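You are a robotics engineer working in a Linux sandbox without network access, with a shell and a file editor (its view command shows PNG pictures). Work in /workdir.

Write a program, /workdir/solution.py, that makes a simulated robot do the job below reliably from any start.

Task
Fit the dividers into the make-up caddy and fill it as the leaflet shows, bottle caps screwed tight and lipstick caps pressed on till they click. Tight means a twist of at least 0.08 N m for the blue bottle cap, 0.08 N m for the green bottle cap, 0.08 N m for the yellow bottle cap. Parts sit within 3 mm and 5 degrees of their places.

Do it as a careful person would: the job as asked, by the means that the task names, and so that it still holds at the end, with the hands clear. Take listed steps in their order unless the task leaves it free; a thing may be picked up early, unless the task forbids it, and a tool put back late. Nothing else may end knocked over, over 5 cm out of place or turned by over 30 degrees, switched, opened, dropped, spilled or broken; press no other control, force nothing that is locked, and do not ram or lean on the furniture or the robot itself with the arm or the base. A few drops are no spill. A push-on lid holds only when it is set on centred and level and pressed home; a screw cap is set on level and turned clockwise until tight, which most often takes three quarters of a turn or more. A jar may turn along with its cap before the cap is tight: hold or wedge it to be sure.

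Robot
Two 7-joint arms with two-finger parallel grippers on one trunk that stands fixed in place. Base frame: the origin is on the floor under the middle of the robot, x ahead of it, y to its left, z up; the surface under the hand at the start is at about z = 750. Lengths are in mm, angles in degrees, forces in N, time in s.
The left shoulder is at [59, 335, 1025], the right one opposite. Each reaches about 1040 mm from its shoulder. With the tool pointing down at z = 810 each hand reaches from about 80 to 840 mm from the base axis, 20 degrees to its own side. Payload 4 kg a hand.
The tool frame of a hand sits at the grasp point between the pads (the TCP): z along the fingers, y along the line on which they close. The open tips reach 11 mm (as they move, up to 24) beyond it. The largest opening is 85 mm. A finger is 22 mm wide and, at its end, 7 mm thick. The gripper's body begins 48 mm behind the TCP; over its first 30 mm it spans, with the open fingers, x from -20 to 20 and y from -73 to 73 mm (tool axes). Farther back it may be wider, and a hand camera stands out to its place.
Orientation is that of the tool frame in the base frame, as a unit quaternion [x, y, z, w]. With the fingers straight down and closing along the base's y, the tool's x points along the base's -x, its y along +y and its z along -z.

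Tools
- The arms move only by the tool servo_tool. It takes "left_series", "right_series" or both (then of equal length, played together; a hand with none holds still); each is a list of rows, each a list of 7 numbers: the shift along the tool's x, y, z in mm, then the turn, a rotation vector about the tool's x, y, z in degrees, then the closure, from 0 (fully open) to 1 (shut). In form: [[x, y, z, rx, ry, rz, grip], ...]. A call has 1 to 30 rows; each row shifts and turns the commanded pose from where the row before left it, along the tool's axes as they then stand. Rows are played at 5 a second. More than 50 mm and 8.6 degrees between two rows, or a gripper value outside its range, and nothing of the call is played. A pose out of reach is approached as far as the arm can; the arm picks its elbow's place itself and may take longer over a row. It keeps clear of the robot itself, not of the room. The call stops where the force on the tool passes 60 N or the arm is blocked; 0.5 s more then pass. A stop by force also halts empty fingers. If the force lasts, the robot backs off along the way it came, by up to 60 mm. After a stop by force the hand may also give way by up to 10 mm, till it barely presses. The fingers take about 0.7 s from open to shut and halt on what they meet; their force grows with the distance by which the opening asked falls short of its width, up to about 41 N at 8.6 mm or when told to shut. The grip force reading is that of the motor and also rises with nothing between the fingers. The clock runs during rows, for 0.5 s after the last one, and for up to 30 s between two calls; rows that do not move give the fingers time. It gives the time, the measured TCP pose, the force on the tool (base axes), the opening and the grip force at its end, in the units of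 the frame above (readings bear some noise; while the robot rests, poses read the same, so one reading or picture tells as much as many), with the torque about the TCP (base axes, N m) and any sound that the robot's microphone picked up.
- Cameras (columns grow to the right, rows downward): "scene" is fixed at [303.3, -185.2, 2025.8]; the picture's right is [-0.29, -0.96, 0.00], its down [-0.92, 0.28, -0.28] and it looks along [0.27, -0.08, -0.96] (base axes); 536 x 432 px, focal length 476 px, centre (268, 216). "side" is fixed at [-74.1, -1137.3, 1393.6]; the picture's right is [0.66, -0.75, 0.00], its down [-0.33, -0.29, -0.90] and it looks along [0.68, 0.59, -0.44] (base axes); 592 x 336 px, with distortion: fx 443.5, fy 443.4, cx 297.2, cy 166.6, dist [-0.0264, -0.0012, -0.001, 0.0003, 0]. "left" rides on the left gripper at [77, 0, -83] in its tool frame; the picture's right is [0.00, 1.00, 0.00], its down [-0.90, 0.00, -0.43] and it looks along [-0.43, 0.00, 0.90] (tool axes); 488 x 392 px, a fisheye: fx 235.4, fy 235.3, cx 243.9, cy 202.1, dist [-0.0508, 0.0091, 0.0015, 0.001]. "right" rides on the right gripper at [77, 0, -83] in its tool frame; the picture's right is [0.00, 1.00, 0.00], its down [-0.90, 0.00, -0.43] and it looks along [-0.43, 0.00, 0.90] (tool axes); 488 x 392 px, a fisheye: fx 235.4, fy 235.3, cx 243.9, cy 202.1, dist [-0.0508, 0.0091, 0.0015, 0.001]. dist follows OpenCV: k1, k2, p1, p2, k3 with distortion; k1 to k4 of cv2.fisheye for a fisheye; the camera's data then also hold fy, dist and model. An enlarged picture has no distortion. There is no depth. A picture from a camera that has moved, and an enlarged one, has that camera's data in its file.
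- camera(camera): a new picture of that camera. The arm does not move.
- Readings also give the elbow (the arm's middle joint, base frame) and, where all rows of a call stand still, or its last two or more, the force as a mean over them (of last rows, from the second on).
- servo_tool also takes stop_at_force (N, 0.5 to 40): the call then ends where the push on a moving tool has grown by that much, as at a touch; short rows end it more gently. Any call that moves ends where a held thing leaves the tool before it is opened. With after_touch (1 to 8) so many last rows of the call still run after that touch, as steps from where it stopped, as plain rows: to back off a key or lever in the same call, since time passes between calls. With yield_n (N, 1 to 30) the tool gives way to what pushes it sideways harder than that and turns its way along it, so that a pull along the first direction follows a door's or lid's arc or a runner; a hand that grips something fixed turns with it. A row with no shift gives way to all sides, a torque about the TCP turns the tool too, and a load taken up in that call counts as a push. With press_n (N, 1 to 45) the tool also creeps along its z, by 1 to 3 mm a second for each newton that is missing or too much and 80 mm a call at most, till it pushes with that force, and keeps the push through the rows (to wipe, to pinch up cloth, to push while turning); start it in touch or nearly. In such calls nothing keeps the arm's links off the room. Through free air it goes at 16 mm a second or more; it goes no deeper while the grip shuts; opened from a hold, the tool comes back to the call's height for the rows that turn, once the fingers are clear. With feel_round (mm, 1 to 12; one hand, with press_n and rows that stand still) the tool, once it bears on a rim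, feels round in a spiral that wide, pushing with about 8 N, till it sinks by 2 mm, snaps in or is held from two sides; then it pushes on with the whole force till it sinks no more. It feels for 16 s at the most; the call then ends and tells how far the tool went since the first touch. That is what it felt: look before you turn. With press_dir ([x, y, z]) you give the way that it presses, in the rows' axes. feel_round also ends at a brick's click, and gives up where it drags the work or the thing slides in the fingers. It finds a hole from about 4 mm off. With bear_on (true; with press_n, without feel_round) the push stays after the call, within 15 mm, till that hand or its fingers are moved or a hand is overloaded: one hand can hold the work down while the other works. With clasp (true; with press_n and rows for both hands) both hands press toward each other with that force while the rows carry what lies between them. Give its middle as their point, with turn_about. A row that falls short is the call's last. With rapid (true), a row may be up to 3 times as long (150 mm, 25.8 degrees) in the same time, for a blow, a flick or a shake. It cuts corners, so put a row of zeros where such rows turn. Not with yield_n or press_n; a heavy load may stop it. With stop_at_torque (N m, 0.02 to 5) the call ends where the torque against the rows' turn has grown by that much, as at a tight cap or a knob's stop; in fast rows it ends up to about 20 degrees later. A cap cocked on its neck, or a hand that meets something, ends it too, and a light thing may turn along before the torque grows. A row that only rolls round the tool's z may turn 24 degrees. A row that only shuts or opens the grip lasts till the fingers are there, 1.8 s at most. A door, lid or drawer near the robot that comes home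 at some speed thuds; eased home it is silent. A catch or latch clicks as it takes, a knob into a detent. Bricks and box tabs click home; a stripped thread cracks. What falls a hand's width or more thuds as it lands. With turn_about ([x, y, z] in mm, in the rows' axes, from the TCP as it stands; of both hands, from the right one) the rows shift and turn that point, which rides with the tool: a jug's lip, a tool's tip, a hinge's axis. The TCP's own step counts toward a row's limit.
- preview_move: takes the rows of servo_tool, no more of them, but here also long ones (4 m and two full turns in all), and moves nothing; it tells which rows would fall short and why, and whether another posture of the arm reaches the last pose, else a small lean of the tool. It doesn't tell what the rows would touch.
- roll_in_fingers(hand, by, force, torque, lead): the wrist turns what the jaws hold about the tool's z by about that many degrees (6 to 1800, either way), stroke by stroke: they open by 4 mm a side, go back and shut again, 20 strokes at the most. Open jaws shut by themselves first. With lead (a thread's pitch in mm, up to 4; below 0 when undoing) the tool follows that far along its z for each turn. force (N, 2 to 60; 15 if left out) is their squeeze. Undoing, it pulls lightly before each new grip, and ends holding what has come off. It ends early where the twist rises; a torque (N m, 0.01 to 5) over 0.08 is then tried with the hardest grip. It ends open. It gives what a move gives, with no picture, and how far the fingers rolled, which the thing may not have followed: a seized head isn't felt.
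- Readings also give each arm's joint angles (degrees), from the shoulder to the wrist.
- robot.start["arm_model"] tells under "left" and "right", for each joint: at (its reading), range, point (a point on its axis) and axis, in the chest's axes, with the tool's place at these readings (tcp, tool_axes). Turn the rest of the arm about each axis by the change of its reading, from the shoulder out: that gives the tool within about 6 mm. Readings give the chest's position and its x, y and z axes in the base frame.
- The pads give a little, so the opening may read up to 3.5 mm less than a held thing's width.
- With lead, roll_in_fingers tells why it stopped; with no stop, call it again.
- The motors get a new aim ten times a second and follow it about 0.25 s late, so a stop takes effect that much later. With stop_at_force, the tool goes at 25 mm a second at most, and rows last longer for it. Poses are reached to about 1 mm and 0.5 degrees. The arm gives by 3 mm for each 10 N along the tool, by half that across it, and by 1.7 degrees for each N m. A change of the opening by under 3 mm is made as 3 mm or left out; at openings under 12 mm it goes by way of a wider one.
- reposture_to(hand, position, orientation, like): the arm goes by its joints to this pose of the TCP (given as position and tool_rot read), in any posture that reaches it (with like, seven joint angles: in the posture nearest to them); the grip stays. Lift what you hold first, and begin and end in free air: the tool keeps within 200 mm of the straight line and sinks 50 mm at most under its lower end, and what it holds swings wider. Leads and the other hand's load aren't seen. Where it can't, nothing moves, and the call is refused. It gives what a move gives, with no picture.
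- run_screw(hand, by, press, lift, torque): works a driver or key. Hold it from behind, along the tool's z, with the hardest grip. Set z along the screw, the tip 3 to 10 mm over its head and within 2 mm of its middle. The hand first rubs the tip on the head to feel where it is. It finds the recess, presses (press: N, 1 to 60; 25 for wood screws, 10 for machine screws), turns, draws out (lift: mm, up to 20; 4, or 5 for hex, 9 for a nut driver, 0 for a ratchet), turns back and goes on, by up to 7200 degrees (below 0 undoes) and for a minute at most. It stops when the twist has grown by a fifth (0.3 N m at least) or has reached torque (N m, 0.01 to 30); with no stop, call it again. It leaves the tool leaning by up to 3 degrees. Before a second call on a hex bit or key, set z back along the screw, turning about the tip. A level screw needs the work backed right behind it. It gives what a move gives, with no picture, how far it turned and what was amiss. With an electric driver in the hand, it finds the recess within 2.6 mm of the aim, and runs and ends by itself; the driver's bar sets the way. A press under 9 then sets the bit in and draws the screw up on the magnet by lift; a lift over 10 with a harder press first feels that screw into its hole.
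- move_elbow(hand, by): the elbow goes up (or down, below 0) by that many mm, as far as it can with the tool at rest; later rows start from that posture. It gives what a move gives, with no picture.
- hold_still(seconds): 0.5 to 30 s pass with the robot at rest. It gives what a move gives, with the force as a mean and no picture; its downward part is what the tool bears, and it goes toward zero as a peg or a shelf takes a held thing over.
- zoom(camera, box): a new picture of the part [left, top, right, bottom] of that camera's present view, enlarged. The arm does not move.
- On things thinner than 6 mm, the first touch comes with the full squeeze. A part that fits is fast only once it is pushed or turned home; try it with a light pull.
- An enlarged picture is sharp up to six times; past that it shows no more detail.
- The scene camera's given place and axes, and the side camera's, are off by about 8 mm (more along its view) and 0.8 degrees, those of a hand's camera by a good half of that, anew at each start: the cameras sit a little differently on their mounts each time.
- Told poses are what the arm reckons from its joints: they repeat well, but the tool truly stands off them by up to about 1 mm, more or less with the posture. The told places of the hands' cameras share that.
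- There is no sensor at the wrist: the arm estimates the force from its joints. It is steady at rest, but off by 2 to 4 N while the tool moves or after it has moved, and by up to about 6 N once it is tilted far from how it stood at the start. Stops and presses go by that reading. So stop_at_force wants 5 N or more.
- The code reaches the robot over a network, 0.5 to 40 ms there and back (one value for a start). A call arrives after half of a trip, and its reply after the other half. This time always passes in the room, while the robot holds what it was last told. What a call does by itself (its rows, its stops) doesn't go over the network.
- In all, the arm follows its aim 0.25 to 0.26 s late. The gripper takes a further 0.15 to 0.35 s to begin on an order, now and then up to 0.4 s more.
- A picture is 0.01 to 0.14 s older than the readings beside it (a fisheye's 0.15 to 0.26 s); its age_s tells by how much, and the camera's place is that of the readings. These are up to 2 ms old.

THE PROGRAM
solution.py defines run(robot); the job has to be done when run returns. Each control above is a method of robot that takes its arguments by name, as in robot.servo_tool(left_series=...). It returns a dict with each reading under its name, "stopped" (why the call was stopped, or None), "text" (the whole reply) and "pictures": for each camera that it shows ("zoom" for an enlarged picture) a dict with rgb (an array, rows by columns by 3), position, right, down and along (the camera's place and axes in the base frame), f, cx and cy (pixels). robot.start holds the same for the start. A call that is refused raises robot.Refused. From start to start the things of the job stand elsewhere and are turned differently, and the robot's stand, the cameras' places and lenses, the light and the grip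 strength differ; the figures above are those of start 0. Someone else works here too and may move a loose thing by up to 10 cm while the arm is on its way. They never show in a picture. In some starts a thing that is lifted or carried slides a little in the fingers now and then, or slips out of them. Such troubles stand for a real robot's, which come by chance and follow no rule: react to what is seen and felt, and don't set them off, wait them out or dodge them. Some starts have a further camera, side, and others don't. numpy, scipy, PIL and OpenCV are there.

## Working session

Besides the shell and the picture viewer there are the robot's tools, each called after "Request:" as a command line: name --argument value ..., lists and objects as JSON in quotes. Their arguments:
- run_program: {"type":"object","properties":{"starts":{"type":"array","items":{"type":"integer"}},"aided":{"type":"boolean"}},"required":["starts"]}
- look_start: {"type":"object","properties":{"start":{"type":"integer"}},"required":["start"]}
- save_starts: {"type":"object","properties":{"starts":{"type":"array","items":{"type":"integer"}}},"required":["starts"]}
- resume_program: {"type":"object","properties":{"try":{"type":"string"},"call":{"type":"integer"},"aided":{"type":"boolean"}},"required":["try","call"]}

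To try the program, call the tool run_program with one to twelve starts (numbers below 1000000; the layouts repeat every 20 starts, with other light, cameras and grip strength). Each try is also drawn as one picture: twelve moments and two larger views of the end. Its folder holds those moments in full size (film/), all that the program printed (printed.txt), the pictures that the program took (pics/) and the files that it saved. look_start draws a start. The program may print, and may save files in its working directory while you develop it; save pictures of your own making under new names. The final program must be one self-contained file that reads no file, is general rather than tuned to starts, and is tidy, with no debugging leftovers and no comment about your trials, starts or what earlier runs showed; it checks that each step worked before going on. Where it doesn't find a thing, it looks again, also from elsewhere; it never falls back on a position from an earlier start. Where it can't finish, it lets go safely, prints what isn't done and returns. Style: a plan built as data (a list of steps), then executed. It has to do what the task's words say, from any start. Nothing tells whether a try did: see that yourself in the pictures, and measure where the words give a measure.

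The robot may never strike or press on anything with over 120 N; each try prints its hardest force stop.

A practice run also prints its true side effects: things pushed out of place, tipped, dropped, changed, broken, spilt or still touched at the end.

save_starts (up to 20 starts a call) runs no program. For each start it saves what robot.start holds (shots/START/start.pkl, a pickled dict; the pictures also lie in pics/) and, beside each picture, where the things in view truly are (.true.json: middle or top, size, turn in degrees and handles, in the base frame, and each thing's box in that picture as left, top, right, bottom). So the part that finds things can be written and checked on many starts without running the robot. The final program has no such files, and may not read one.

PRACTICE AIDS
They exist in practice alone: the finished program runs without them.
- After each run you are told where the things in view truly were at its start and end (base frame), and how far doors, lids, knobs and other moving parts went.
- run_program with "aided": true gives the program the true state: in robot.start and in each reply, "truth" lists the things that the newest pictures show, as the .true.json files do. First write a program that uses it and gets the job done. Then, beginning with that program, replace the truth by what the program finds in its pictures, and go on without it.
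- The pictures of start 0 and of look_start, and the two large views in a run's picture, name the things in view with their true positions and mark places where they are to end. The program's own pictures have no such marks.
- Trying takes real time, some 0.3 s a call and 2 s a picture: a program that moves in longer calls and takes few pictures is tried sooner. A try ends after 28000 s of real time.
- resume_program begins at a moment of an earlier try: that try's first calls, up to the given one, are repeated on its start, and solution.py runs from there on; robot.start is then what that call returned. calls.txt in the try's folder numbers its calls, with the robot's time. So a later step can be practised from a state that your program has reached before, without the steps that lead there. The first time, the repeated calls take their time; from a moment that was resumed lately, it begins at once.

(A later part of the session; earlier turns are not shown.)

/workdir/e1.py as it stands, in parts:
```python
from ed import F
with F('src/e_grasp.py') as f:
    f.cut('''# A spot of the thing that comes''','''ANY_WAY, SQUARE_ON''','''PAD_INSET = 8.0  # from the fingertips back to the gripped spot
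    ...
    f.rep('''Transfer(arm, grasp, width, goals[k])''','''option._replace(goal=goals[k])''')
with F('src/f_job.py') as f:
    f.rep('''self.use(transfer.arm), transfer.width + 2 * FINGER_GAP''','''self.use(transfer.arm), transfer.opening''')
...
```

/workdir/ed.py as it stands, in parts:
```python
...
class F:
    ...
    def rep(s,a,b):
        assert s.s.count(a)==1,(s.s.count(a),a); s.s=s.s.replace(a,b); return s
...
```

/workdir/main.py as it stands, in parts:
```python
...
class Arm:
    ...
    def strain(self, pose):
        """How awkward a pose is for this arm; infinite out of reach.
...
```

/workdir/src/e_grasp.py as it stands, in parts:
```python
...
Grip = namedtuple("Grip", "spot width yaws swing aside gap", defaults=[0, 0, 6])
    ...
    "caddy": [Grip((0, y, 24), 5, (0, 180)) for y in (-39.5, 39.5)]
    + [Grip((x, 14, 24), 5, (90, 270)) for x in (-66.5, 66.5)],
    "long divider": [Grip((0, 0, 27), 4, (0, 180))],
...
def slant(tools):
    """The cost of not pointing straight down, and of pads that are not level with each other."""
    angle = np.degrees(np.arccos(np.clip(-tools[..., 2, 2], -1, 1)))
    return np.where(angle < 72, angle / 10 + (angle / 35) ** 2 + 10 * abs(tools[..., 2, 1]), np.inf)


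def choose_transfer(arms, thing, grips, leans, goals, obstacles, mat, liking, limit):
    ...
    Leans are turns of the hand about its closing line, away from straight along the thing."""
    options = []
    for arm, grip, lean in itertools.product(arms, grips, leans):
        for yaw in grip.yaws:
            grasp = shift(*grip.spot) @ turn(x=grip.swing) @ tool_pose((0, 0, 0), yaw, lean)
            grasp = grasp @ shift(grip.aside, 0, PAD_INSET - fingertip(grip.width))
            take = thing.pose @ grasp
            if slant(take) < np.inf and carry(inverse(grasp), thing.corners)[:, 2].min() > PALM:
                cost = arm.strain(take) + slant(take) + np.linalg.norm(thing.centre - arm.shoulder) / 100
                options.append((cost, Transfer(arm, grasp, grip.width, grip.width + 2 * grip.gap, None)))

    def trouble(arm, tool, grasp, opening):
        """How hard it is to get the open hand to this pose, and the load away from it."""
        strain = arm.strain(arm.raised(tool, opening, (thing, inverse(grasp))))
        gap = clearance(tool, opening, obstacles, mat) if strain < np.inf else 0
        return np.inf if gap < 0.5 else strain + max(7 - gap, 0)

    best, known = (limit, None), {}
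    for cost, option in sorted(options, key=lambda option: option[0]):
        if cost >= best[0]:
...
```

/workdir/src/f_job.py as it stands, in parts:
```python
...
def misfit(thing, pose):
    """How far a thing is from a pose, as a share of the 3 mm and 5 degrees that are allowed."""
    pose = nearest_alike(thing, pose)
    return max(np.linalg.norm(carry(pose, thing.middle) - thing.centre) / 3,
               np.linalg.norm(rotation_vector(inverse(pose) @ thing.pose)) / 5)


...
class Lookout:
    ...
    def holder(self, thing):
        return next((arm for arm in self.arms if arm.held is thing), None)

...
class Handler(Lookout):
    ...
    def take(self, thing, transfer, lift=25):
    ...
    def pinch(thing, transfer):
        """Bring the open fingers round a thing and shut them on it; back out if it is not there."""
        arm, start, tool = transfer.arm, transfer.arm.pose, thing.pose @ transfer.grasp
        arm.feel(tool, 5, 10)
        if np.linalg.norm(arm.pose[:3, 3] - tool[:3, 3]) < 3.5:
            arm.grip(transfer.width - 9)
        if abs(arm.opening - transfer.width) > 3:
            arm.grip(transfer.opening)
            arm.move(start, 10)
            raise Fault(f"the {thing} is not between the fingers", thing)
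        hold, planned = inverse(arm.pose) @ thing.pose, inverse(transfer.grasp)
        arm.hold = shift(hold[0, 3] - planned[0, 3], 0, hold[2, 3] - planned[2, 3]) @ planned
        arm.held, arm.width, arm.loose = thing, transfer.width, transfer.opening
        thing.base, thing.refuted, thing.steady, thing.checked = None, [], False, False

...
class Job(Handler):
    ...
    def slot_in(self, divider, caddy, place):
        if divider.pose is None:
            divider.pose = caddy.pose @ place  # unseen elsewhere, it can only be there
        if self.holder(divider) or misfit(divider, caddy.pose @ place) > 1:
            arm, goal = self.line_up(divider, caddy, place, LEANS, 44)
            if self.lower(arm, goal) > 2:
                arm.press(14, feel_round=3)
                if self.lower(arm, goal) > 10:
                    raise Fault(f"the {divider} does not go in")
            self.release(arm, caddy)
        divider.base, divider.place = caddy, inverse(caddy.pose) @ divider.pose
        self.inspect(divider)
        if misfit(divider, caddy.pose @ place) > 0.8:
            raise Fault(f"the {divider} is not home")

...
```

View /workdir/runs/047_start306/film.png

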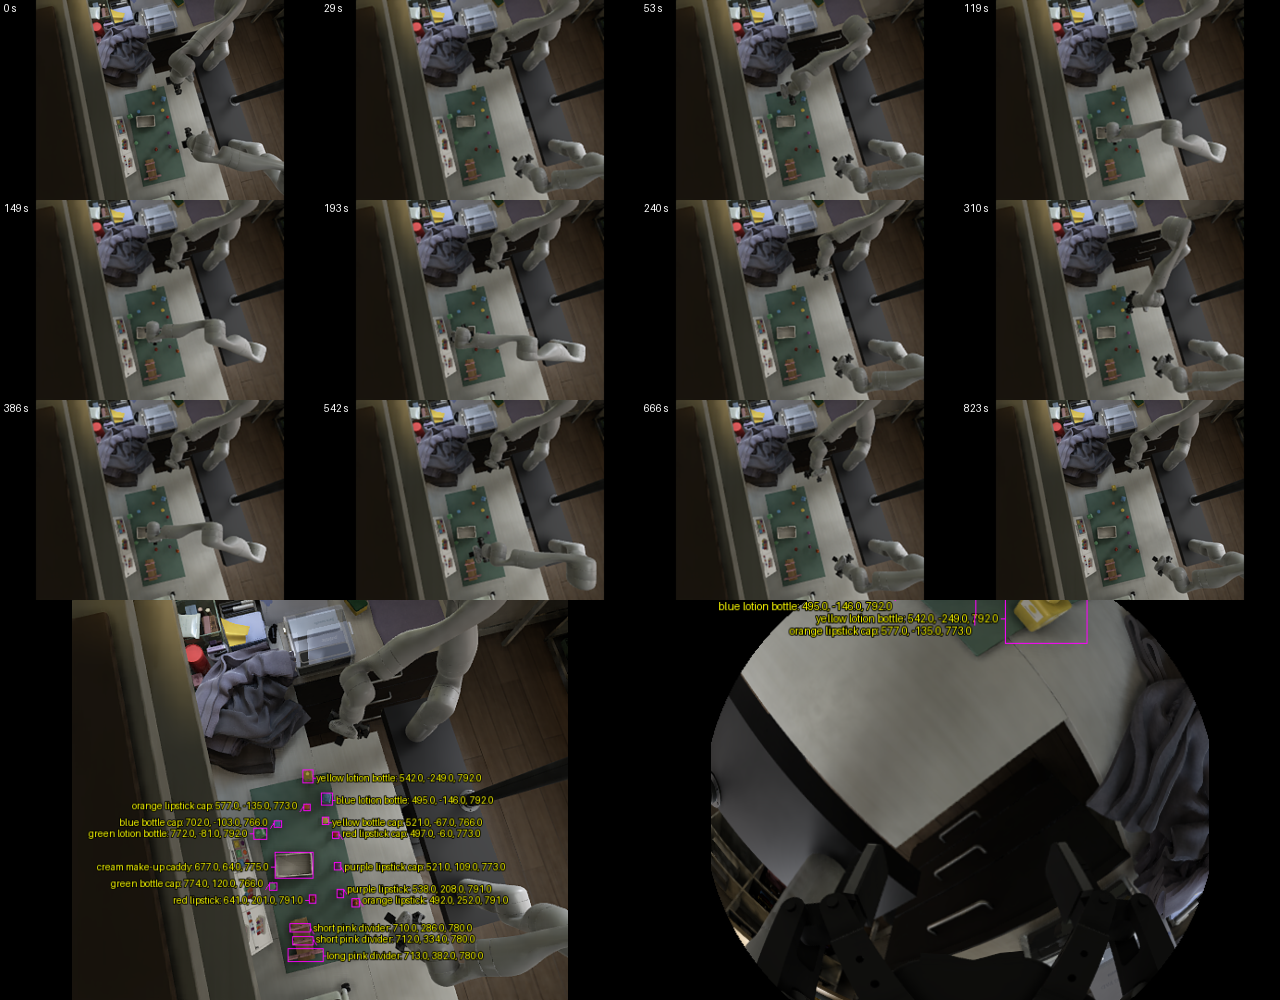

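```bash
cd /workdir; cat pp.py; python3 pp.py 047_start306 47 68 93 118 196; cp solution.py good_047.py; cat > solution.py <<'E'
def run(robot):
    print(robot.start.get("text"))
    print({k: v for k, v in robot.start.items() if k.startswith("left")})
    robot.camera(camera="left")
E
sed -n 36,62p runs/047_start306/calls.txt
```

```text
"""pp.py RUN n n n...: pictures of a run by call number"""
import glob,cv2,sys
from dev import sheet
ims=[]
for n in sys.argv[2:]:
  for f in sorted(glob.glob(f'runs/{sys.argv[1]}*/pics/{int(n):03d}_*.png')):
    im=cv2.imread(f)[...,::-1].copy();im=cv2.resize(im,(300,int(300*im.shape[0]/im.shape[1])));cv2.putText(im,f.split('/')[-1],(4,16),0,.5,(255,255,0));ims.append(im)
sheet(ims,cols=4,gain=1.4)
36 86.3 s servo_tool
37 87.3 s hold_still
38 87.3 s zoom
39 88.5 s hold_still
40 90.0 s servo_tool
41 91.9 s servo_tool
42 93.4 s servo_tool
43 94.5 s hold_still
44 94.5 s camera
45 96.4 s servo_tool
46 97.4 s hold_still
47 97.4 s camera
48 99.5 s servo_tool
49 100.6 s hold_still
50 100.6 s camera
51 106.9 s servo_tool
52 108.5 s servo_tool
53 113.2 s servo_tool
54 114.2 s hold_still
55 114.2 s zoom
56 115.2 s servo_tool
57 117.1 s servo_tool
58 118.3 s servo_tool
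59 119.4 s servo_tool
60 120.9 s servo_tool
61 121.9 s hold_still
62 123.5 s servo_tool
```

View /workdir/v/m.png

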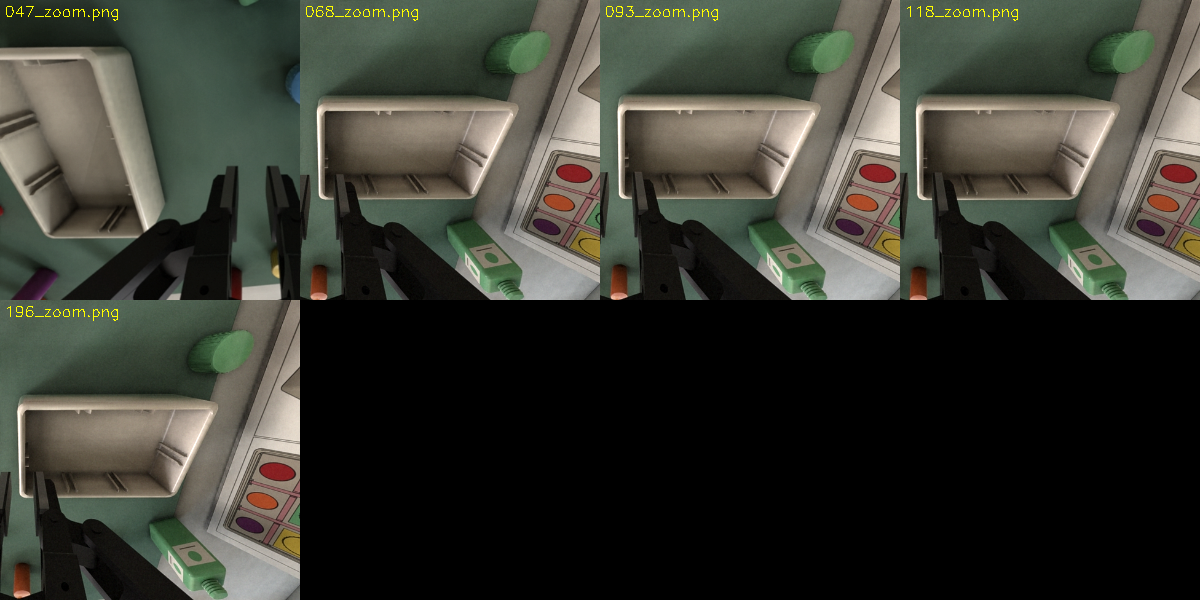

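Request:
resume_program --try "047_start306" --call 58

```text
start 306: the program ran to its end; ended at 118 s after 1 calls; force stops 0; side effects: caddy box is still touched; picture: runs/048_start306/film.png
truly, at the start (base frame, mm): cream make-up caddy middle [666.0, -17.0, 775.0], turned -10.0 degrees; long pink divider middle [713.0, 382.0, 780.0], turned -92.0 degrees; short pink divider middle [712.0, 334.0, 780.0], turned -92.0 degrees; short pink divider middle [710.0, 286.0, 780.0], turned -92.0 degrees; red lipstick middle [641.0, 201.0, 791.0], turned 53.0 degrees; orange lipstick middle [492.0, 252.0, 791.0], turned 117.0 degrees; purple lipstick middle [538.0, 208.0, 791.0], turned 58.0 degrees; blue lotion bottle middle [495.0, -146.0, 792.0], turned -31.0 degrees; green lotion bottle middle [772.0, -81.0, 792.0], turned 101.0 degrees; yellow lotion bottle middle [542.0, -249.0, 792.0], turned -93.0 degrees; red lipstick cap middle [497.0, -6.0, 773.0], turned -98.0 degrees; orange lipstick cap middle [577.0, -135.0, 773.0], turned 111.0 degrees; purple lipstick cap middle [521.0, 109.0, 773.0], turned 58.0 degrees; blue bottle cap middle [702.0, -103.0, 766.0], turned -18.0 degrees; green bottle cap middle [774.0, 120.0, 766.0], turned 87.0 degrees; yellow bottle cap middle [521.0, -67.0, 766.0], turned 90.0 degrees
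truly, at the end (base frame, mm): cream make-up caddy middle [685.0, 63.0, 775.0], turned -10.0 degrees; long pink divider middle [713.0, 382.0, 780.0], turned -92.0 degrees; short pink divider middle [712.0, 334.0, 780.0], turned -92.0 degrees; short pink divider middle [710.0, 286.0, 780.0], turned -92.0 degrees; red lipstick middle [641.0, 201.0, 791.0], turned 53.0 degrees; orange lipstick middle [492.0, 252.0, 791.0], turned 117.0 degrees; purple lipstick middle [538.0, 208.0, 791.0], turned 58.0 degrees; blue lotion bottle middle [495.0, -146.0, 792.0], turned -31.0 degrees; green lotion bottle middle [772.0, -81.0, 792.0], turned 101.0 degrees; yellow lotion bottle middle [542.0, -249.0, 792.0], turned -93.0 degrees; red lipstick cap middle [497.0, -6.0, 773.0], turned -98.0 degrees; orange lipstick cap middle [577.0, -135.0, 773.0], turned 111.0 degrees; purple lipstick cap middle [521.0, 109.0, 773.0], turned 58.0 degrees; blue bottle cap middle [702.0, -103.0, 766.0], turned -18.0 degrees; green bottle cap middle [774.0, 120.0, 766.0], turned 87.0 degrees; yellow bottle cap middle [521.0, -67.0, 766.0], turned 90.0 degrees
time: 118.3
left_position: [618.0, 60.3, 797.1]
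left_tool_rot: [0.768, 0.64, -0.002, 0.002]
left_ft_force: [1.7, -1.3, 1.8]
left_mean force: [1.19, -0.94, 1.99]
left_moment: [0.16, -0.28, -0.22]
left_grip_width: 8.1
left_grasp_force: 19.8
left_joint angles: [35.7, 56.5, 22.3, 65.0, -21.3, 62.2, -92.3]
left_elbow: [349.0, 129.0, 1255.1]
right_position: [368.9, -338.5, 931.0]
right_tool_rot: [0.907, 0.422, -0.002, -0.001]
right_ft_force: [1.0, 1.9, -2.0]
right_mean force: [1.03, 1.89, -1.78]
right_moment: [-0.17, 0.08, -0.12]
right_grip_width: 85.3
right_grasp_force: 0.1
right_joint angles: [-17.9, 10.2, -18.4, 119.7, 4.0, 50.9, 47.1]
right_elbow: [127.0, -357.9, 1439.1]
left joints allow a turn about the tool's z of: [310.0, -100.0]
chest position: [-0.1, 0.2, 1024.7]
chest axes: [[1.0, 0.0, 0.0], [0.0, 1.0, 0.0], [0.0, 0.0, 1.0]]
{'left_position': [618.0, 60.3, 797.1], 'left_tool_rot': [0.768, 0.64, -0.002, 0.002], 'left_ft_force': [1.7, -1.3, 1.8], 'left_mean force': [1.19, -0.94, 1.99], 'left_moment': [0.16, -0.28, -0.22], 'left_grip_width': 8.1, 'left_grasp_force': 19.8, 'left_joint angles': [35.7, 56.5, 22.3, 65.0, -21.3, 62.2, -92.3], 'left_elbow': [349.0, 129.0, 1255.1], "left joints allow a turn about the tool's z of": [310.0, -100.0]}
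```

```bash
cd /workdir; cat src/a_geometry.py
```

```text
"""Fit out and fill the make-up caddy with a two-armed robot.

The hand cameras are calibrated on the robot's own fingers. Things are found by colour and
measured by fitting their outlines in several pictures. PLAN lists the steps; each is carried
out, checked with the cameras and, if need be, tried again. Units: mm, degrees, N, N m.
"""
import contextlib
import functools
import itertools
import re
from collections import Counter, namedtuple

import cv2
import numpy as np
from numpy.lib.stride_tricks import sliding_window_view
from scipy.ndimage import gaussian_filter1d
from scipy.spatial.transform import Rotation

DESK_Z, MAT_Z = 750.0, 756.0
GROOVES = (-48, 0, 48)  # along the rack
UP = np.array([0.0, 0.0, 1.0])


# ------------------------------------------------------------------ poses (4 x 4 matrices)

def pose_of(rotation=np.eye(3), position=(0, 0, 0)):
    pose = np.eye(4)
    pose[:3, :3], pose[:3, 3] = rotation, position
    return pose


def shift(x=0.0, y=0.0, z=0.0):
    return pose_of(position=(x, y, z))


def turn(x=0.0, y=0.0, z=0.0):
    return pose_of(Rotation.from_rotvec([x, y, z], degrees=True).as_matrix())


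def inverse(pose):
    return pose_of(pose[:3, :3].T, -pose[:3, :3].T @ pose[:3, 3])


def carry(pose, points):
    return np.asarray(points, float) @ pose[:3, :3].T + pose[:3, 3]


def rotation_vector(pose):
    return Rotation.from_matrix(pose[:3, :3]).as_rotvec(degrees=True)


def unit(vectors):
    return vectors / (np.linalg.norm(vectors, axis=-1, keepdims=True) + 1e-12)


def heading(vector):
    return np.degrees(np.arctan2(vector[1], vector[0]))


def level(angle):
    return np.array([np.cos(np.radians(angle)), np.sin(np.radians(angle)), 0.0])


def angle_between(a, b):
    return np.degrees(np.arccos(np.clip(unit(a) @ unit(b), -1, 1)))


def swing_between(a, b):
    """The rotation vector that turns one direction straight into another."""
    return unit(np.cross(a, b)) * angle_between(a, b)


def wrap(angle, period=360):
    return (angle + period / 2) % period - period / 2


# ------------------------------------------------------------------ shapes

class Solid:
    """A convex piece of one colour: a block with rounded corners and edges, or a cylinder."""

    FACES = unit(np.array([level(a) for a in range(0, 360, 45)] + [UP, -UP]))
    SPACING = 2.0

    def __init__(self, colour, size, heights, corner=0.0, fillet=0.0, at=(0, 0), clear_above=-np.inf, on_edge=False):
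        if np.isscalar(size):
            size, corner = (size, size), size / 2
        self.colour, self.clear_above = colour, clear_above
        self.axes = [0, 2, 1] if on_edge else [0, 1, 2]
        arc = np.linspace(0, np.pi / 2, 9 if corner else 2)
        bend = np.linspace(0, np.pi / 2, 4 if fillet else 1)
        corner = max(corner, fillet)
        points = []
        for sx, sy, b in itertools.product((1, -1), (1, -1), bend):
            radius, rise = corner - fillet * (1 - np.cos(b)), fillet * (1 - np.sin(b))
            x = at[0] + sx * (size[0] / 2 - corner + radius * np.cos(arc))
            y = at[1] + sy * (size[1] / 2 - corner + radius * np.sin(arc))
            for z in (heights[0] + rise, heights[1] - rise):
                points.append(np.c_[x, y, np.full(len(arc), z)])
        self.points = np.unique(np.vstack(points).round(4), axis=0)[:, self.axes]
        self.middle = np.array([at[0], at[1], np.mean(heights)])[self.axes]
        self.half, self.corner = np.array([*size, heights[1] - heights[0]]) / 2, corner
        self.limits = (self.points @ self.FACES.T).max(0)

    def outline(self, eye):
        """Points along the silhouette as seen from eye, and its outward normals there."""
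        rays = self.points - eye
        ahead = unit(self.middle - eye)
        across = unit(np.cross(ahead, np.eye(3)[np.argmin(abs(ahead))]))
        flat = rays @ np.c_[across, np.cross(ahead, across)] / np.maximum(rays @ ahead, 1)[:, None]
        ring = self.points[cv2.convexHull(flat.astype(np.float32), returnPoints=False).ravel()]
        sides = np.roll(ring, -1, 0) - ring
        normals = np.cross(sides, unit(ring - eye))
        lengths = np.linalg.norm(normals, axis=1)
        normals = unit(normals) * np.sign(np.sum(normals * (ring - self.middle), 1))[:, None]
        ends = np.cumsum(lengths)
        marks = np.arange(self.SPACING / 2, ends[-1], self.SPACING)
        k = np.searchsorted(ends, marks)
        points = ring[k] + sides[k] * (1 - (ends[k] - marks) / lengths[k])[:, None]
        clear = points[:, 2] > self.clear_above
        return points[clear], normals[k][clear]

    def distance(self, points):
        """Distance of points from the surface, below zero inside."""
        beyond = abs(points - self.middle)[:, self.axes] - self.half
        flat = beyond[:, :2] + self.corner
        side = np.linalg.norm(flat.clip(0), axis=1) + flat.max(1).clip(max=0) - self.corner
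        both = np.c_[side, beyond[:, 2]]
        return np.linalg.norm(both.clip(0), axis=1) + both.max(1).clip(max=0)


def blocked(solids, pose, eye, points, reach=0.995):
    """Whether the rays from eye meet any of these pieces within reach times the way to the points."""
    if not solids:
        return np.zeros(len(points), bool)
    faces = Solid.FACES @ pose[:3, :3].T
    rate = (faces @ (points - eye).T + 1e-9)[:, None]
    room = np.array([solid.limits for solid in solids]) - faces @ (eye - pose[:3, 3])
    when = room.T[:, :, None] / rate
    enter, leave = np.where(rate < 0, when, 0).max(0), np.where(rate > 0, when, reach).min(0)
    return np.any(enter < leave.clip(max=reach), 0)


class FingerEdges:
    """Straight edges of the open gripper that its camera sees against the desk (tool frame)."""

    colour = "black"
    # from, to, outward, number of samples; the other finger is the mirror image
    EDGES = [((6, 42.66, 11), (-6, 42.66, 11), (0, -1, 0), 10),
             ((-11, 42.66, 5), (-11, 42.66, -24.5), (0, -1, 0), 16),
             ((-11, 43.66, -26.47), (-11, 46.16, -26.47), (0, 0, -1), 4),
             ((9.82, 44.16, 9.17), (9.82, 47.66, 9.17), (0, 0, 1), 4),
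             ((10.01, 8.9, -48.45), (10.01, 16, -48.45), (0, 0, 1), 8),
             ((10.01, 1.98, -50.05), (10.01, 6.72, -48.77), (0, 0, 1), 6)]
    FINE_EDGES = [((11, 44.25, 5), (11, 44.25, -24.5), (0, 1, 0), 12),
                  ((11, 44.96, -26.47), (11, 48.16, -26.47), (0, 0, 1), 4)]

    def __init__(self, fine):
        rows = [np.array([point, np.subtract(b, a), out]) * [1, side, 1]
                for side in (1, -1) for a, b, out, n in self.EDGES + self.FINE_EDGES * fine
                for point in np.linspace(a, b, n)]
        self.points, self.along, self.outward = np.array(rows).transpose(1, 0, 2)

    def outline(self, eye):
        normals = unit(np.cross(self.along, self.points - eye))
        return self.points, normals * np.sign(np.sum(normals * self.outward, 1))[:, None]


def fingertip(opening):
    """How far the fingertips reach beyond the TCP."""
    return np.sqrt(57.49 ** 2 - (37 - (85.4 - opening) / 2) ** 2) - 33


@functools.cache
def hand_solids(opening):
    """The gripper, its camera and the wrist in the tool frame; the camera comes last."""
    tip, inner = fingertip(opening), opening / 2
    solids = [Solid("black", (40, 76), (-80, -48.5)), Solid("black", 92, (-310, -80)),
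              Solid("black", (28, 50), (-125, -80), at=(-44, 0))]
    for side in (1, -1):
        pad = sorted((side * inner, side * (inner + 7)))
        solids += [Solid("black", (22, 12), pad, corner=5, at=(0, tip - 6), on_edge=True),
                   Solid("black", (22, 13), (tip - 37.5, tip - 5.5), at=(0, side * (inner + 6.5))),
                   Solid("black", (36, 30), (tip - 60, tip - 37.5), at=(0, side * (inner + 15))),
                   Solid("black", (40, 34), (-100, tip - 60), at=(0, side * (max(inner, 20) + 17)))]
    return solids + [Solid("black", (62, 46), (-190, -75), at=(76, 0))]


def solids_of(kind, colour):
    """The pieces of a thing. Its origin is the middle of its foot."""
    if kind == "caddy":
        wall = dict(heights=(0, 38), fillet=2, clear_above=35.5)
        return ([Solid(colour, (128, 5), at=(0, y), **wall) for y in (-39.5, 39.5)]
                + [Solid(colour, (5, 74), at=(x, 0), **wall) for x in (-66.5, 66.5)])
    return {"rack": lambda: [Solid(colour, (142, 58), (0, 16), fillet=1)],
            "full rack": lambda: solids_of("rack", colour) + [
                Solid("pink", (4, 73), (6, 42), at=(x, 0)) for x in GROOVES],
            "long divider": lambda: [Solid(colour, (127, 36), (-2, 2), corner=3, at=(0, 18), on_edge=True)],
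            "short divider": lambda: [Solid(colour, (73, 36), (-2, 2), corner=3, at=(0, 18), on_edge=True)],
            "bottle": lambda: [Solid(colour, (33, 33), (0, 62), corner=4, fillet=4), Solid(colour, 14.5, (62, 73))],
            "bottle cap": lambda: [Solid(colour, 26, (0, 20), fillet=1)],
            "closed bottle": lambda: solids_of("bottle", colour)[:1] + [Solid(colour, 26, (62, 82), fillet=1)],
            "lipstick": lambda: [Solid(colour, 23.2, (0, 43), fillet=1), Solid("gold", 17.2, (43.5, 56)),
                                 Solid(colour, 12.3, (50, 71), fillet=6.1)],
            "lipstick cap": lambda: [Solid(colour, 23, (0, 35), fillet=1)],
            "closed lipstick": lambda: [Solid(colour, 23.1, (0, 77), fillet=1)]}[kind]()


class Thing:
    """A thing of the job and what is known of it."""

    def __init__(self, kind, colour, solids=None):
        self.colour = colour
        self.become(kind, solids)
        self.pose, self.refuted = None, []  # refuted: poses in which a close-up did not show it
        self.steady = False  # it stands on level ground
        self.checked = False  # it has been seen closely enough to be taken
        self.base, self.place = None, None  # what it has been put in or on, and its pose in that thing's frame

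    def become(self, kind, solids=None):
        self.kind, self.solids = kind, solids or solids_of(kind, self.colour)
        points = np.vstack([solid.points for solid in self.solids])
        self.size = np.ptp(points, axis=0)
        self.middle = np.array([0, 0, self.size[2] / 2])
        self.corners = np.array(list(itertools.product(*zip(points.min(0), points.max(0)))))
        self.__dict__.pop("skin", None)

    def __str__(self):
        return f"{self.colour} {self.kind}"

    @property
    def centre(self):
        return carry(self.pose, self.middle)

    @property
    def tilt(self):
        return angle_between(self.pose[:3, 2], UP)

    def body(self, pose=None):
        return self.solids, self.pose if pose is None else pose

    def flipped(self):
        """The change of pose that turns it upside down and leaves its main piece in its place."""
        return shift(*self.solids[0].middle) @ turn(x=180) @ shift(*-self.solids[0].middle)

    def levelled(self):
        """Its attitude on the nearest of its flat sides, or lying level if it is round."""
        up = self.pose[2, :3]
        side = up * (abs(up) == abs(up).max())
        if self.solids[0].corner > 10 and not side[2]:
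            side = up * (1, 1, 0)
        return turn(*swing_between(self.pose[:3, :3] @ side, UP)) @ pose_of(self.pose[:3, :3])

    def rested(self, attitude, height):
        """Its pose in that attitude, above the origin, with its lowest point at that height."""
        centred = attitude @ shift(*-self.middle)
        return shift(z=height - self.lowest(centred)) @ centred

    def labelled(self, local):
        """Which points, in its own frame, lie at the height of its white labels."""
        return (abs(local[:, 2] - 45) < 11) & self.kind.endswith("bottle")

    def distance(self, local):
        return np.min([solid.distance(local) for solid in self.solids], 0)

    def skin(self):
        """Points all over its surface, in its own frame."""
        axes = [np.linspace(a, b, int((b - a) / 2.5) + 2) for a, b in zip(self.corners[0], self.corners[-1])]
        points = np.stack(np.meshgrid(*axes), -1).reshape(-1, 3)
        return points[abs(self.distance(points) + 1) < 1.5]

    def gap(self, point):
        """How far a point in the room is from its surface, below zero inside."""
        return self.distance(carry(inverse(self.pose), [point]))[0]

    def lowest(self, pose):
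        return min(carry(pose, solid.points)[:, 2].min() for solid in self.solids)
```

```bash
cd /workdir; python3 - <<'E'
from ed import F
with F('src/e_grasp.py') as f:
    f.rep('''    + [Grip((x, 14, 24), 5, (90, 270)) for x in (-66.5, 66.5)],''',
          '''    + [Grip((x, 0, 24), 9, (90, 270)) for x in (-64.5, 64.5)],  # an end wall with its ribs''')
    f.rep('''                cost = arm.strain(take) + slant(take) + np.linalg.norm(thing.centre - arm.shoulder) / 100
''','''                cost = arm.strain(take) + slant(take) + np.linalg.norm(thing.centre - arm.shoulder) / 100
                cost += 6 * sum(np.linalg.norm(take[:3, 3] - tool[:3, 3]) < 12 and abs(take[:3, 1] @ tool[:3, 1]) > 0.9
                                for tool in thing.fumbled)
''')
with F('src/a_geometry.py') as f:
    f.rep('''        self.steady = False  # it stands on level ground
''','''        self.fumbled = []  # the tool's poses at which the fingers did not get hold of it
        self.steady = False  # it stands on level ground
''')
with F('src/f_job.py') as f:
    f.rep('''        if abs(arm.opening - transfer.width) > 3:
''','''        if abs(arm.opening - transfer.width) > 3:
            thing.fumbled.append(tool)
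''')
    f.rep("thing.base, thing.refuted, thing.steady, thing.checked = None, [], False, False",
          "thing.base, thing.refuted, thing.fumbled, thing.steady, thing.checked = None, [], [], False, False")
    f.rep("if self.holder(divider) or misfit(divider, caddy.pose @ place) > 1:","if self.holder(divider) or misfit(divider, caddy.pose @ place) > 0.8:")
E
cat src/b_vision.py; cat lx.sh sm.sh; grep -h -i -E "pinch|grip" runs/046_start240/log.txt | head -12
```

```text
# ------------------------------------------------------------------ pictures

# hue and saturation, with the desk taken as white
COLOURS = {"pink": (-9, 0.28), "wood": (30, 0.5), "red": (-2, 0.76), "gold": (39, 0.72),
           "purple": (299, 0.55), "green": (137, 0.35), "yellow": (49, 0.6), "cream": (35, 0.04),
           "mat": (158, 0.22), "blue": (212, 0.51), "orange": (18, 0.74)}
CAMERA_MOUNT = shift(77, 0, -83) @ turn(y=-25.5) @ turn(z=90)


def chroma(hue, saturation):
    """Colour as a point in a plane, where the warm-cool axis of the light counts for less."""
    angle = np.radians(hue - 35)
    return np.stack([0.6 * saturation * np.cos(angle), saturation * np.sin(angle)], -1)


@functools.cache
def colour_table(colour, lenient):
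    """From 0 to 1: how surely a pixel has that colour, by its shares of red and of green.
    The lenient table goes on falling away from the colour, so it also ranks tinted pixels."""
    red, green = (np.mgrid[:200, :200] + 0.5) / 200
    hsv = cv2.cvtColor(np.float32(np.dstack([red, green, (1 - red - green).clip(0)])), cv2.COLOR_RGB2HSV)
    seen = chroma(hsv[..., 0], hsv[..., 1])
    away = {name: np.linalg.norm(seen - chroma(*typical), axis=-1) for name, typical in COLOURS.items()}
    own = away.pop(colour)
    lead = np.min(list(away.values()), 0).clip(max=0.22) - own
    return np.float32(np.clip(0.5 + lead / 0.06, 0, 1) - lenient * own / 0.12)


def likeness(rgb, colour, lenient=False):
    red, green, blue = np.moveaxis(rgb, -1, 0)
    total = red + green + blue + 1e-4
    table, lit = colour_table(colour, lenient), np.clip(total / 0.12 - 1.5, 0, 1)
    return lit * table[np.int32(199.9 * red / total), np.int32(199.9 * green / total)] + (1 - lit) * table[66, 66]


def camera_pose(picture):
    axes = np.array([picture["right"], picture["down"], picture["along"]]).T
    return pose_of(Rotation.from_matrix(axes).as_matrix(), picture["position"])


def pixels_of(lens, points):
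    """Where points, given in a camera's frame, appear in its picture."""
    if lens.get("model") != "fisheye":
        flat = points[..., :2] / np.maximum(points[..., 2:], 1e-3)
    else:
        angle = np.arctan2(np.linalg.norm(points[..., :2], axis=-1), points[..., 2]).clip(max=1.5)
        bent = angle * (1 + sum(k * angle ** (2 * i + 2) for i, k in enumerate(lens["dist"])))
        flat = unit(points[..., :2]) * bent[..., None]
    return flat * [lens["f"], lens.get("fy", lens["f"])] + [lens["cx"], lens["cy"]]


class View:
    """A white-balanced picture, its camera's pose and the pieces of the robot that may be in it."""

    def __init__(self, picture, pose, white, hands=()):
        self.lens, self.pose, self.hands = picture, pose, list(hands)
        self.rgb = cv2.GaussianBlur(picture["rgb"].astype(np.float32) / np.float32(white), (0, 0), 0.6)
        self.eye, self.wide, self.maps = pose[:3, 3], picture.get("model") == "fisheye", {}

    def pixels(self, points):
        return pixels_of(self.lens, carry(inverse(self.pose), points))

    def sample(self, image, points):
        """Values of an image of this view at a two-dimensional array of points in the room."""
        at = (self.pixels(points) - 0.5).clip(-9, 9999).astype(np.float32)
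        return cv2.remap(image, at[..., 0], at[..., 1], cv2.INTER_LINEAR, borderMode=cv2.BORDER_REPLICATE)

    def colour_map(self, colour):
        if colour not in self.maps:
            self.maps[colour] = likeness(self.rgb, colour)
        return self.maps[colour]

    def shows(self, points, bodies=()):
        """Which points lie in the picture, with neither the robot nor these bodies in front."""
        at = self.pixels(points)
        seen = np.all((at > 4) & (at < np.array(self.rgb.shape[1::-1]) - 4), 1)
        if self.wide:
            seen &= np.linalg.norm(at - [self.lens["cx"], self.lens["cy"]], axis=1) < self.lens["f"]
        for solids, pose in self.hands + list(bodies):
            seen[seen] = ~blocked(solids, pose, self.eye, points[seen])
        return seen

    def grain(self, points):
        """The size of a pixel at these points."""
        return np.linalg.norm(points - self.eye, axis=-1) / self.lens["f"]

    def edges(self, points, normals, reach, colour, tinted):
        """How far out along each normal a piece of that colour ends; NaN where no edge is seen.
        Where a label or a reflection tints the piece, a strong edge between any colours will do."""
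        step = 0.5 * self.grain(points).mean()
        margin = 4 if self.wide else 6
        count = max(int(reach / step), 4) + margin
        offsets = np.arange(-count, count + 1) * step
        lines = points[:, None] + offsets[:, None] * normals[:, None]
        beside = np.cross(normals, unit(points - self.eye))[:, None] * step * 2
        spread = (0,) if self.wide else (-1.5, 0, 1.5)
        rgb = np.mean([self.sample(self.rgb, lines + k * beside) for k in spread], 0)
        slope = gaussian_filter1d(rgb, 1.5, axis=1, order=1)[:, margin:-margin]
        smooth = gaussian_filter1d(rgb, 1.5, axis=1)
        if colour == "black":
            strength = slope.mean(2)
        elif colour == "cream":
            strength = -slope.mean(2) * (likeness(smooth, colour)[:, :-2 * margin] > 0.3)
        else:
            like = likeness(smooth, colour, lenient=not self.wide)
            ends = like[:, :-2 * margin] - like[:, 2 * margin:] > 0.4
            strength = np.linalg.norm(slope, axis=2) * np.maximum(ends, 0.25 * tinted[:, None])
        offsets = offsets[margin:-margin]
        best = np.argmax(strength * (1 - 0.5 * (offsets / offsets[-1]) ** 2), 1)
        inner = best.clip(1, len(offsets) - 2)
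        before, peak, after = (strength[np.arange(len(best)), inner + k] for k in (-1, 0, 1))
        fine = np.clip(0.5 * (before - after) / np.minimum(before - 2 * peak + after, -1e-9), -1, 1)
        return np.where((peak > 0.007) & (inner == best), offsets[inner] + fine * step, np.nan)


# ------------------------------------------------------------------ fitting outlines

# A thing, its expected pose, and how far (x, y, z in mm, then degrees) it may be off in a frame.
Guess = namedtuple("Guess", "thing pose frame spread")
Match = namedtuple("Match", "pose score")
SLIDING = (5, 5, 0.01, 0.01, 0.01, 8)
LOOSE = (6, 6, 4, 10, 10, 10)
SEATED = (1.5, 1.5, 0.01, 0.01, 0.01, 0.2)
HOLLOW = 0.18  # a cap's open end is darker in the middle by more than this share, its top by less


def resting(thing, pose=None, spread=SLIDING):
    pose = thing.pose if pose is None else pose
    return Guess(thing, pose, shift(*carry(pose, thing.middle)), spread)


def visible_outline(view, solid, pose, bodies):
    """The part of a piece's silhouette that stands out in a view, in the base frame."""
    points, normals = solid.outline(carry(inverse(pose), view.eye))
    points, normals = carry(pose, points), normals @ pose[:3, :3].T
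    bodies = [([other for other in solids if other is not solid], place) for solids, place in bodies]
    beside = points + normals * 0.8
    keep = view.shows(points, bodies) & view.shows(beside)
    for solids, place in bodies:
        keep &= ~blocked([other for other in solids if other.colour == solid.colour], place, view.eye, beside, 9)
    return points[keep], normals[keep]


def fit(guess, views, others=(), reaches=(6, 3, 1.5, 1), any_colour=False):
    """Move the guessed thing till its outline lies on the edges in all views.

    Each view's edges may be biased, and each but the first may be slightly out of place.
    The match's score is the share of the outline that an edge confirms."""
    thing, frame = guess.thing, guess.frame
    spread = np.concatenate([guess.spread] + [[0.5 if k else 0.01] * 3 + [0.3] for k in range(len(views))])
    state, pose = np.zeros(len(spread)), guess.pose
    for reach in (*reaches, reaches[-1]):
        rows, gaps, grains = [np.zeros((0, len(state)))], [[]], [[]]
        for at, view in zip(range(6, len(state), 4), views):
            bodies = [(solids, shift(*state[at:at + 3]) @ place) for solids, place in (thing.body(pose), *others)]
            for solid in thing.solids:
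                points, normals = visible_outline(view, solid, bodies[0][1], bodies)
                if len(points) < 3:
                    continue
                grain, tinted = view.grain(points), thing.labelled(carry(inverse(pose), points)) | any_colour
                row = np.zeros((len(points), len(state)))
                row[:, :3] = normals @ frame[:3, :3]
                row[:, 3:6] = np.radians(np.cross(points - carry(frame, state[:3]), normals)) @ frame[:3, :3]
                row[:, at:at + 3], row[:, at + 3] = normals, grain
                rows.append(row)
                grains.append(grain)
                gaps.append(view.edges(points, normals, reach, solid.colour, tinted) - state[at + 3] * grain)
        rows, gaps, grains = np.vstack(rows), np.concatenate(gaps), np.concatenate(grains)
        score = np.sum(abs(gaps) < 0.4 + 0.6 * grains) / max(len(gaps), 15 * len(views))
        found = np.isfinite(gaps)
        rows, gaps, noise = rows[found], gaps[found], np.maximum(0.7 * grains[found], reach / 4)
        change = np.zeros(len(state))
        for _ in range(5):
            weighted = rows.T / (noise ** 2 + (gaps - rows @ change) ** 2) / 2
            change = np.linalg.solve(weighted @ rows + np.diag(spread ** -2.0), weighted @ gaps - state / spread ** 2)
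        state += change
        pose = frame @ shift(*state[:3]) @ turn(*state[3:6]) @ inverse(frame) @ guess.pose
    return Match(pose, score)


def best_of(matches):
    return max(matches, key=lambda match: match.score, default=Match(None, 0))


def above_desk(thing, match):
    """That match, marked down by how far it sinks the thing into the desk."""
    return Match(match.pose, match.score - max(DESK_Z - 1.5 - thing.lowest(match.pose), 0) / 10)


def fit_glossy(guess, views, others):
    """The neighbours' reflections can lead a fit astray, so a poor one is begun again a little aside."""
    match = fit(guess, views, others)
    aside = [guess._replace(pose=shift(*1.5 * level(angle)) @ match.pose) for angle in range(0, 360, 60)]
    return best_of([match] + [fit(other, views, others, (1, 1, 1)) for other in aside if match.score < 0.85])


def calibrate(picture):
    """From a close-up of the open fingers over the desk: the camera's true pose in the tool
    frame with its score, and the desk's colour."""
    white = np.median(picture["rgb"][20:200, 150:340].reshape(-1, 3), 0)
    view = View(picture, CAMERA_MOUNT, white)
    coarse, fine = (Thing("fingers", "black", [FingerEdges(f)]) for f in (False, True))
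    spread, matches = (4, 4, 8, 0.6, 0.6, 0.6), []
    for depth in (0, -8, 8):
        start = CAMERA_MOUNT @ shift(z=depth) @ inverse(CAMERA_MOUNT)
        rough = fit(Guess(coarse, start, CAMERA_MOUNT, spread), [view], reaches=(11, 7, 4, 2, 1))
        matches.append(fit(Guess(fine, rough.pose, CAMERA_MOUNT, spread), [view], reaches=(0.8, 0.5, 0.3)))
    best = best_of(matches)
    return Match(inverse(best.pose) @ CAMERA_MOUNT, best.score), white


def mark_contrast(thing, pose, views, others):
    """How plainly the ribs, the slots or the hollow end of a thing show where they are in this pose."""
    across = np.linspace(-4.5, 4.5, 25)
    if thing.kind == "caddy":
        lines = [[(x, y - 7, z) for y in across] for x in (-62.5, 62.5) for z in (12, 18, 24, 30)]
    elif thing.kind == "short divider":
        lines = [[(x - 5, 0, z) for x in across] for z in (13.5, 15, 16.5)]
    elif thing.kind == "long divider":
        lines = [[(x + slot, 0, z) for x in across] for slot in (-22, 22) for z in (24, 28, 32)]
    else:
        lines = [np.outer(across * thing.size[0] / 10.5, level(angle)) for angle in range(0, 180, 20)]
        others = [*others, thing.body(pose)]
    points, seen = carry(pose, lines), []
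    for view in views:
        clear = view.shows(points.reshape(-1, 3), others).reshape(points.shape[:2]).all(1)
        light = np.log(view.sample(view.rgb, points).max(2) + 0.05)
        dip = np.linspace(light[:, 0], light[:, -1], len(across)).T - light
        seen += list((np.median(dip, 1) if "cap" in thing.kind else dip.std(1))[clear])
    return np.mean(seen) if seen else HOLLOW if "cap" in thing.kind else np.nan


def right_way_round(thing, views, others):
    """Of the poses that share a thing's outline, the one in which its marks show; None if unclear."""
    poses = [thing.pose] + [thing.pose @ turn(z=180)] * (thing.kind in ("caddy", "short divider"))
    poses += [pose @ thing.flipped() for pose in poses if thing.kind != "caddy"]
    contrasts = [mark_contrast(thing, pose, views, others) for pose in poses]
    ranked = np.sort([0.01] + contrasts)
    return poses[np.argmax(contrasts)] if ranked[-1] > 1.6 * ranked[-2] else None
#!/bin/bash
# lx.sh RUN FROM TO [width]: log lines of calls FROM..TO
awk -v a=$2 -v b=$3 '{n=substr($1,2)+0} n>=a&&n<=b' /workdir/runs/$1*/log.txt | sed "s/ t [0-9.]* / /; s/j7.*E \[[^]]*\]//; s/'stop_at_force'/saf/; s/  */ /g; s/ cpu [0-9]*//" | awk '/ fit /{k=$1; if(k==last && ++c>2){held=$0; next} if(k!=last)c=0; last=k} {if(held){print "   ..."; held=""} print}' | cut -c1-${4:-190} | head -${5:-80}
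#!/bin/bash
# summary of runs
for d in /workdir/runs/$1*; do echo "== $(basename $d)"; grep 'STEP\|FAULT\|twist\|Error\|nudge\|heard\|bring_near\|find_a\|hand_over\|leant\|found' $d/log.txt | grep -v 'plan ->' | sed 's/.*heard: \([a-z]*\).*/<\1>/; s/.*\(the [a-z]* [a-z]* leant\).*up to \([0-9]*\).*/!!!\1 \2/; s/\[[0-9]*\] twist /~/; s/ cpu [0-9]*//; s/\[[0-9]*\] nudge.*/nudge/; s/STEP //; s/ bottle/B/g; s/ lipstick/L/g; s/ divider/D/g; s/\[[0-9]*\] \(find_a[a-z]*\|bring_near\|hand_over\).*/\1/; s/\[[0-9]*\] found \([0-9]*\) .* score \([0-9.]*\) at \(.*\) true (\(.*\))/{\1 \2 \3 | \4}/; s/\.0\b//g; s/FAULT the/FAULT/' | cut -c1-150 | tr '\n' ' ' | sed 's/\(~-\?0\(\.0[0-9]\)\? \)\{2,\}/~.. /g'; echo; done
```

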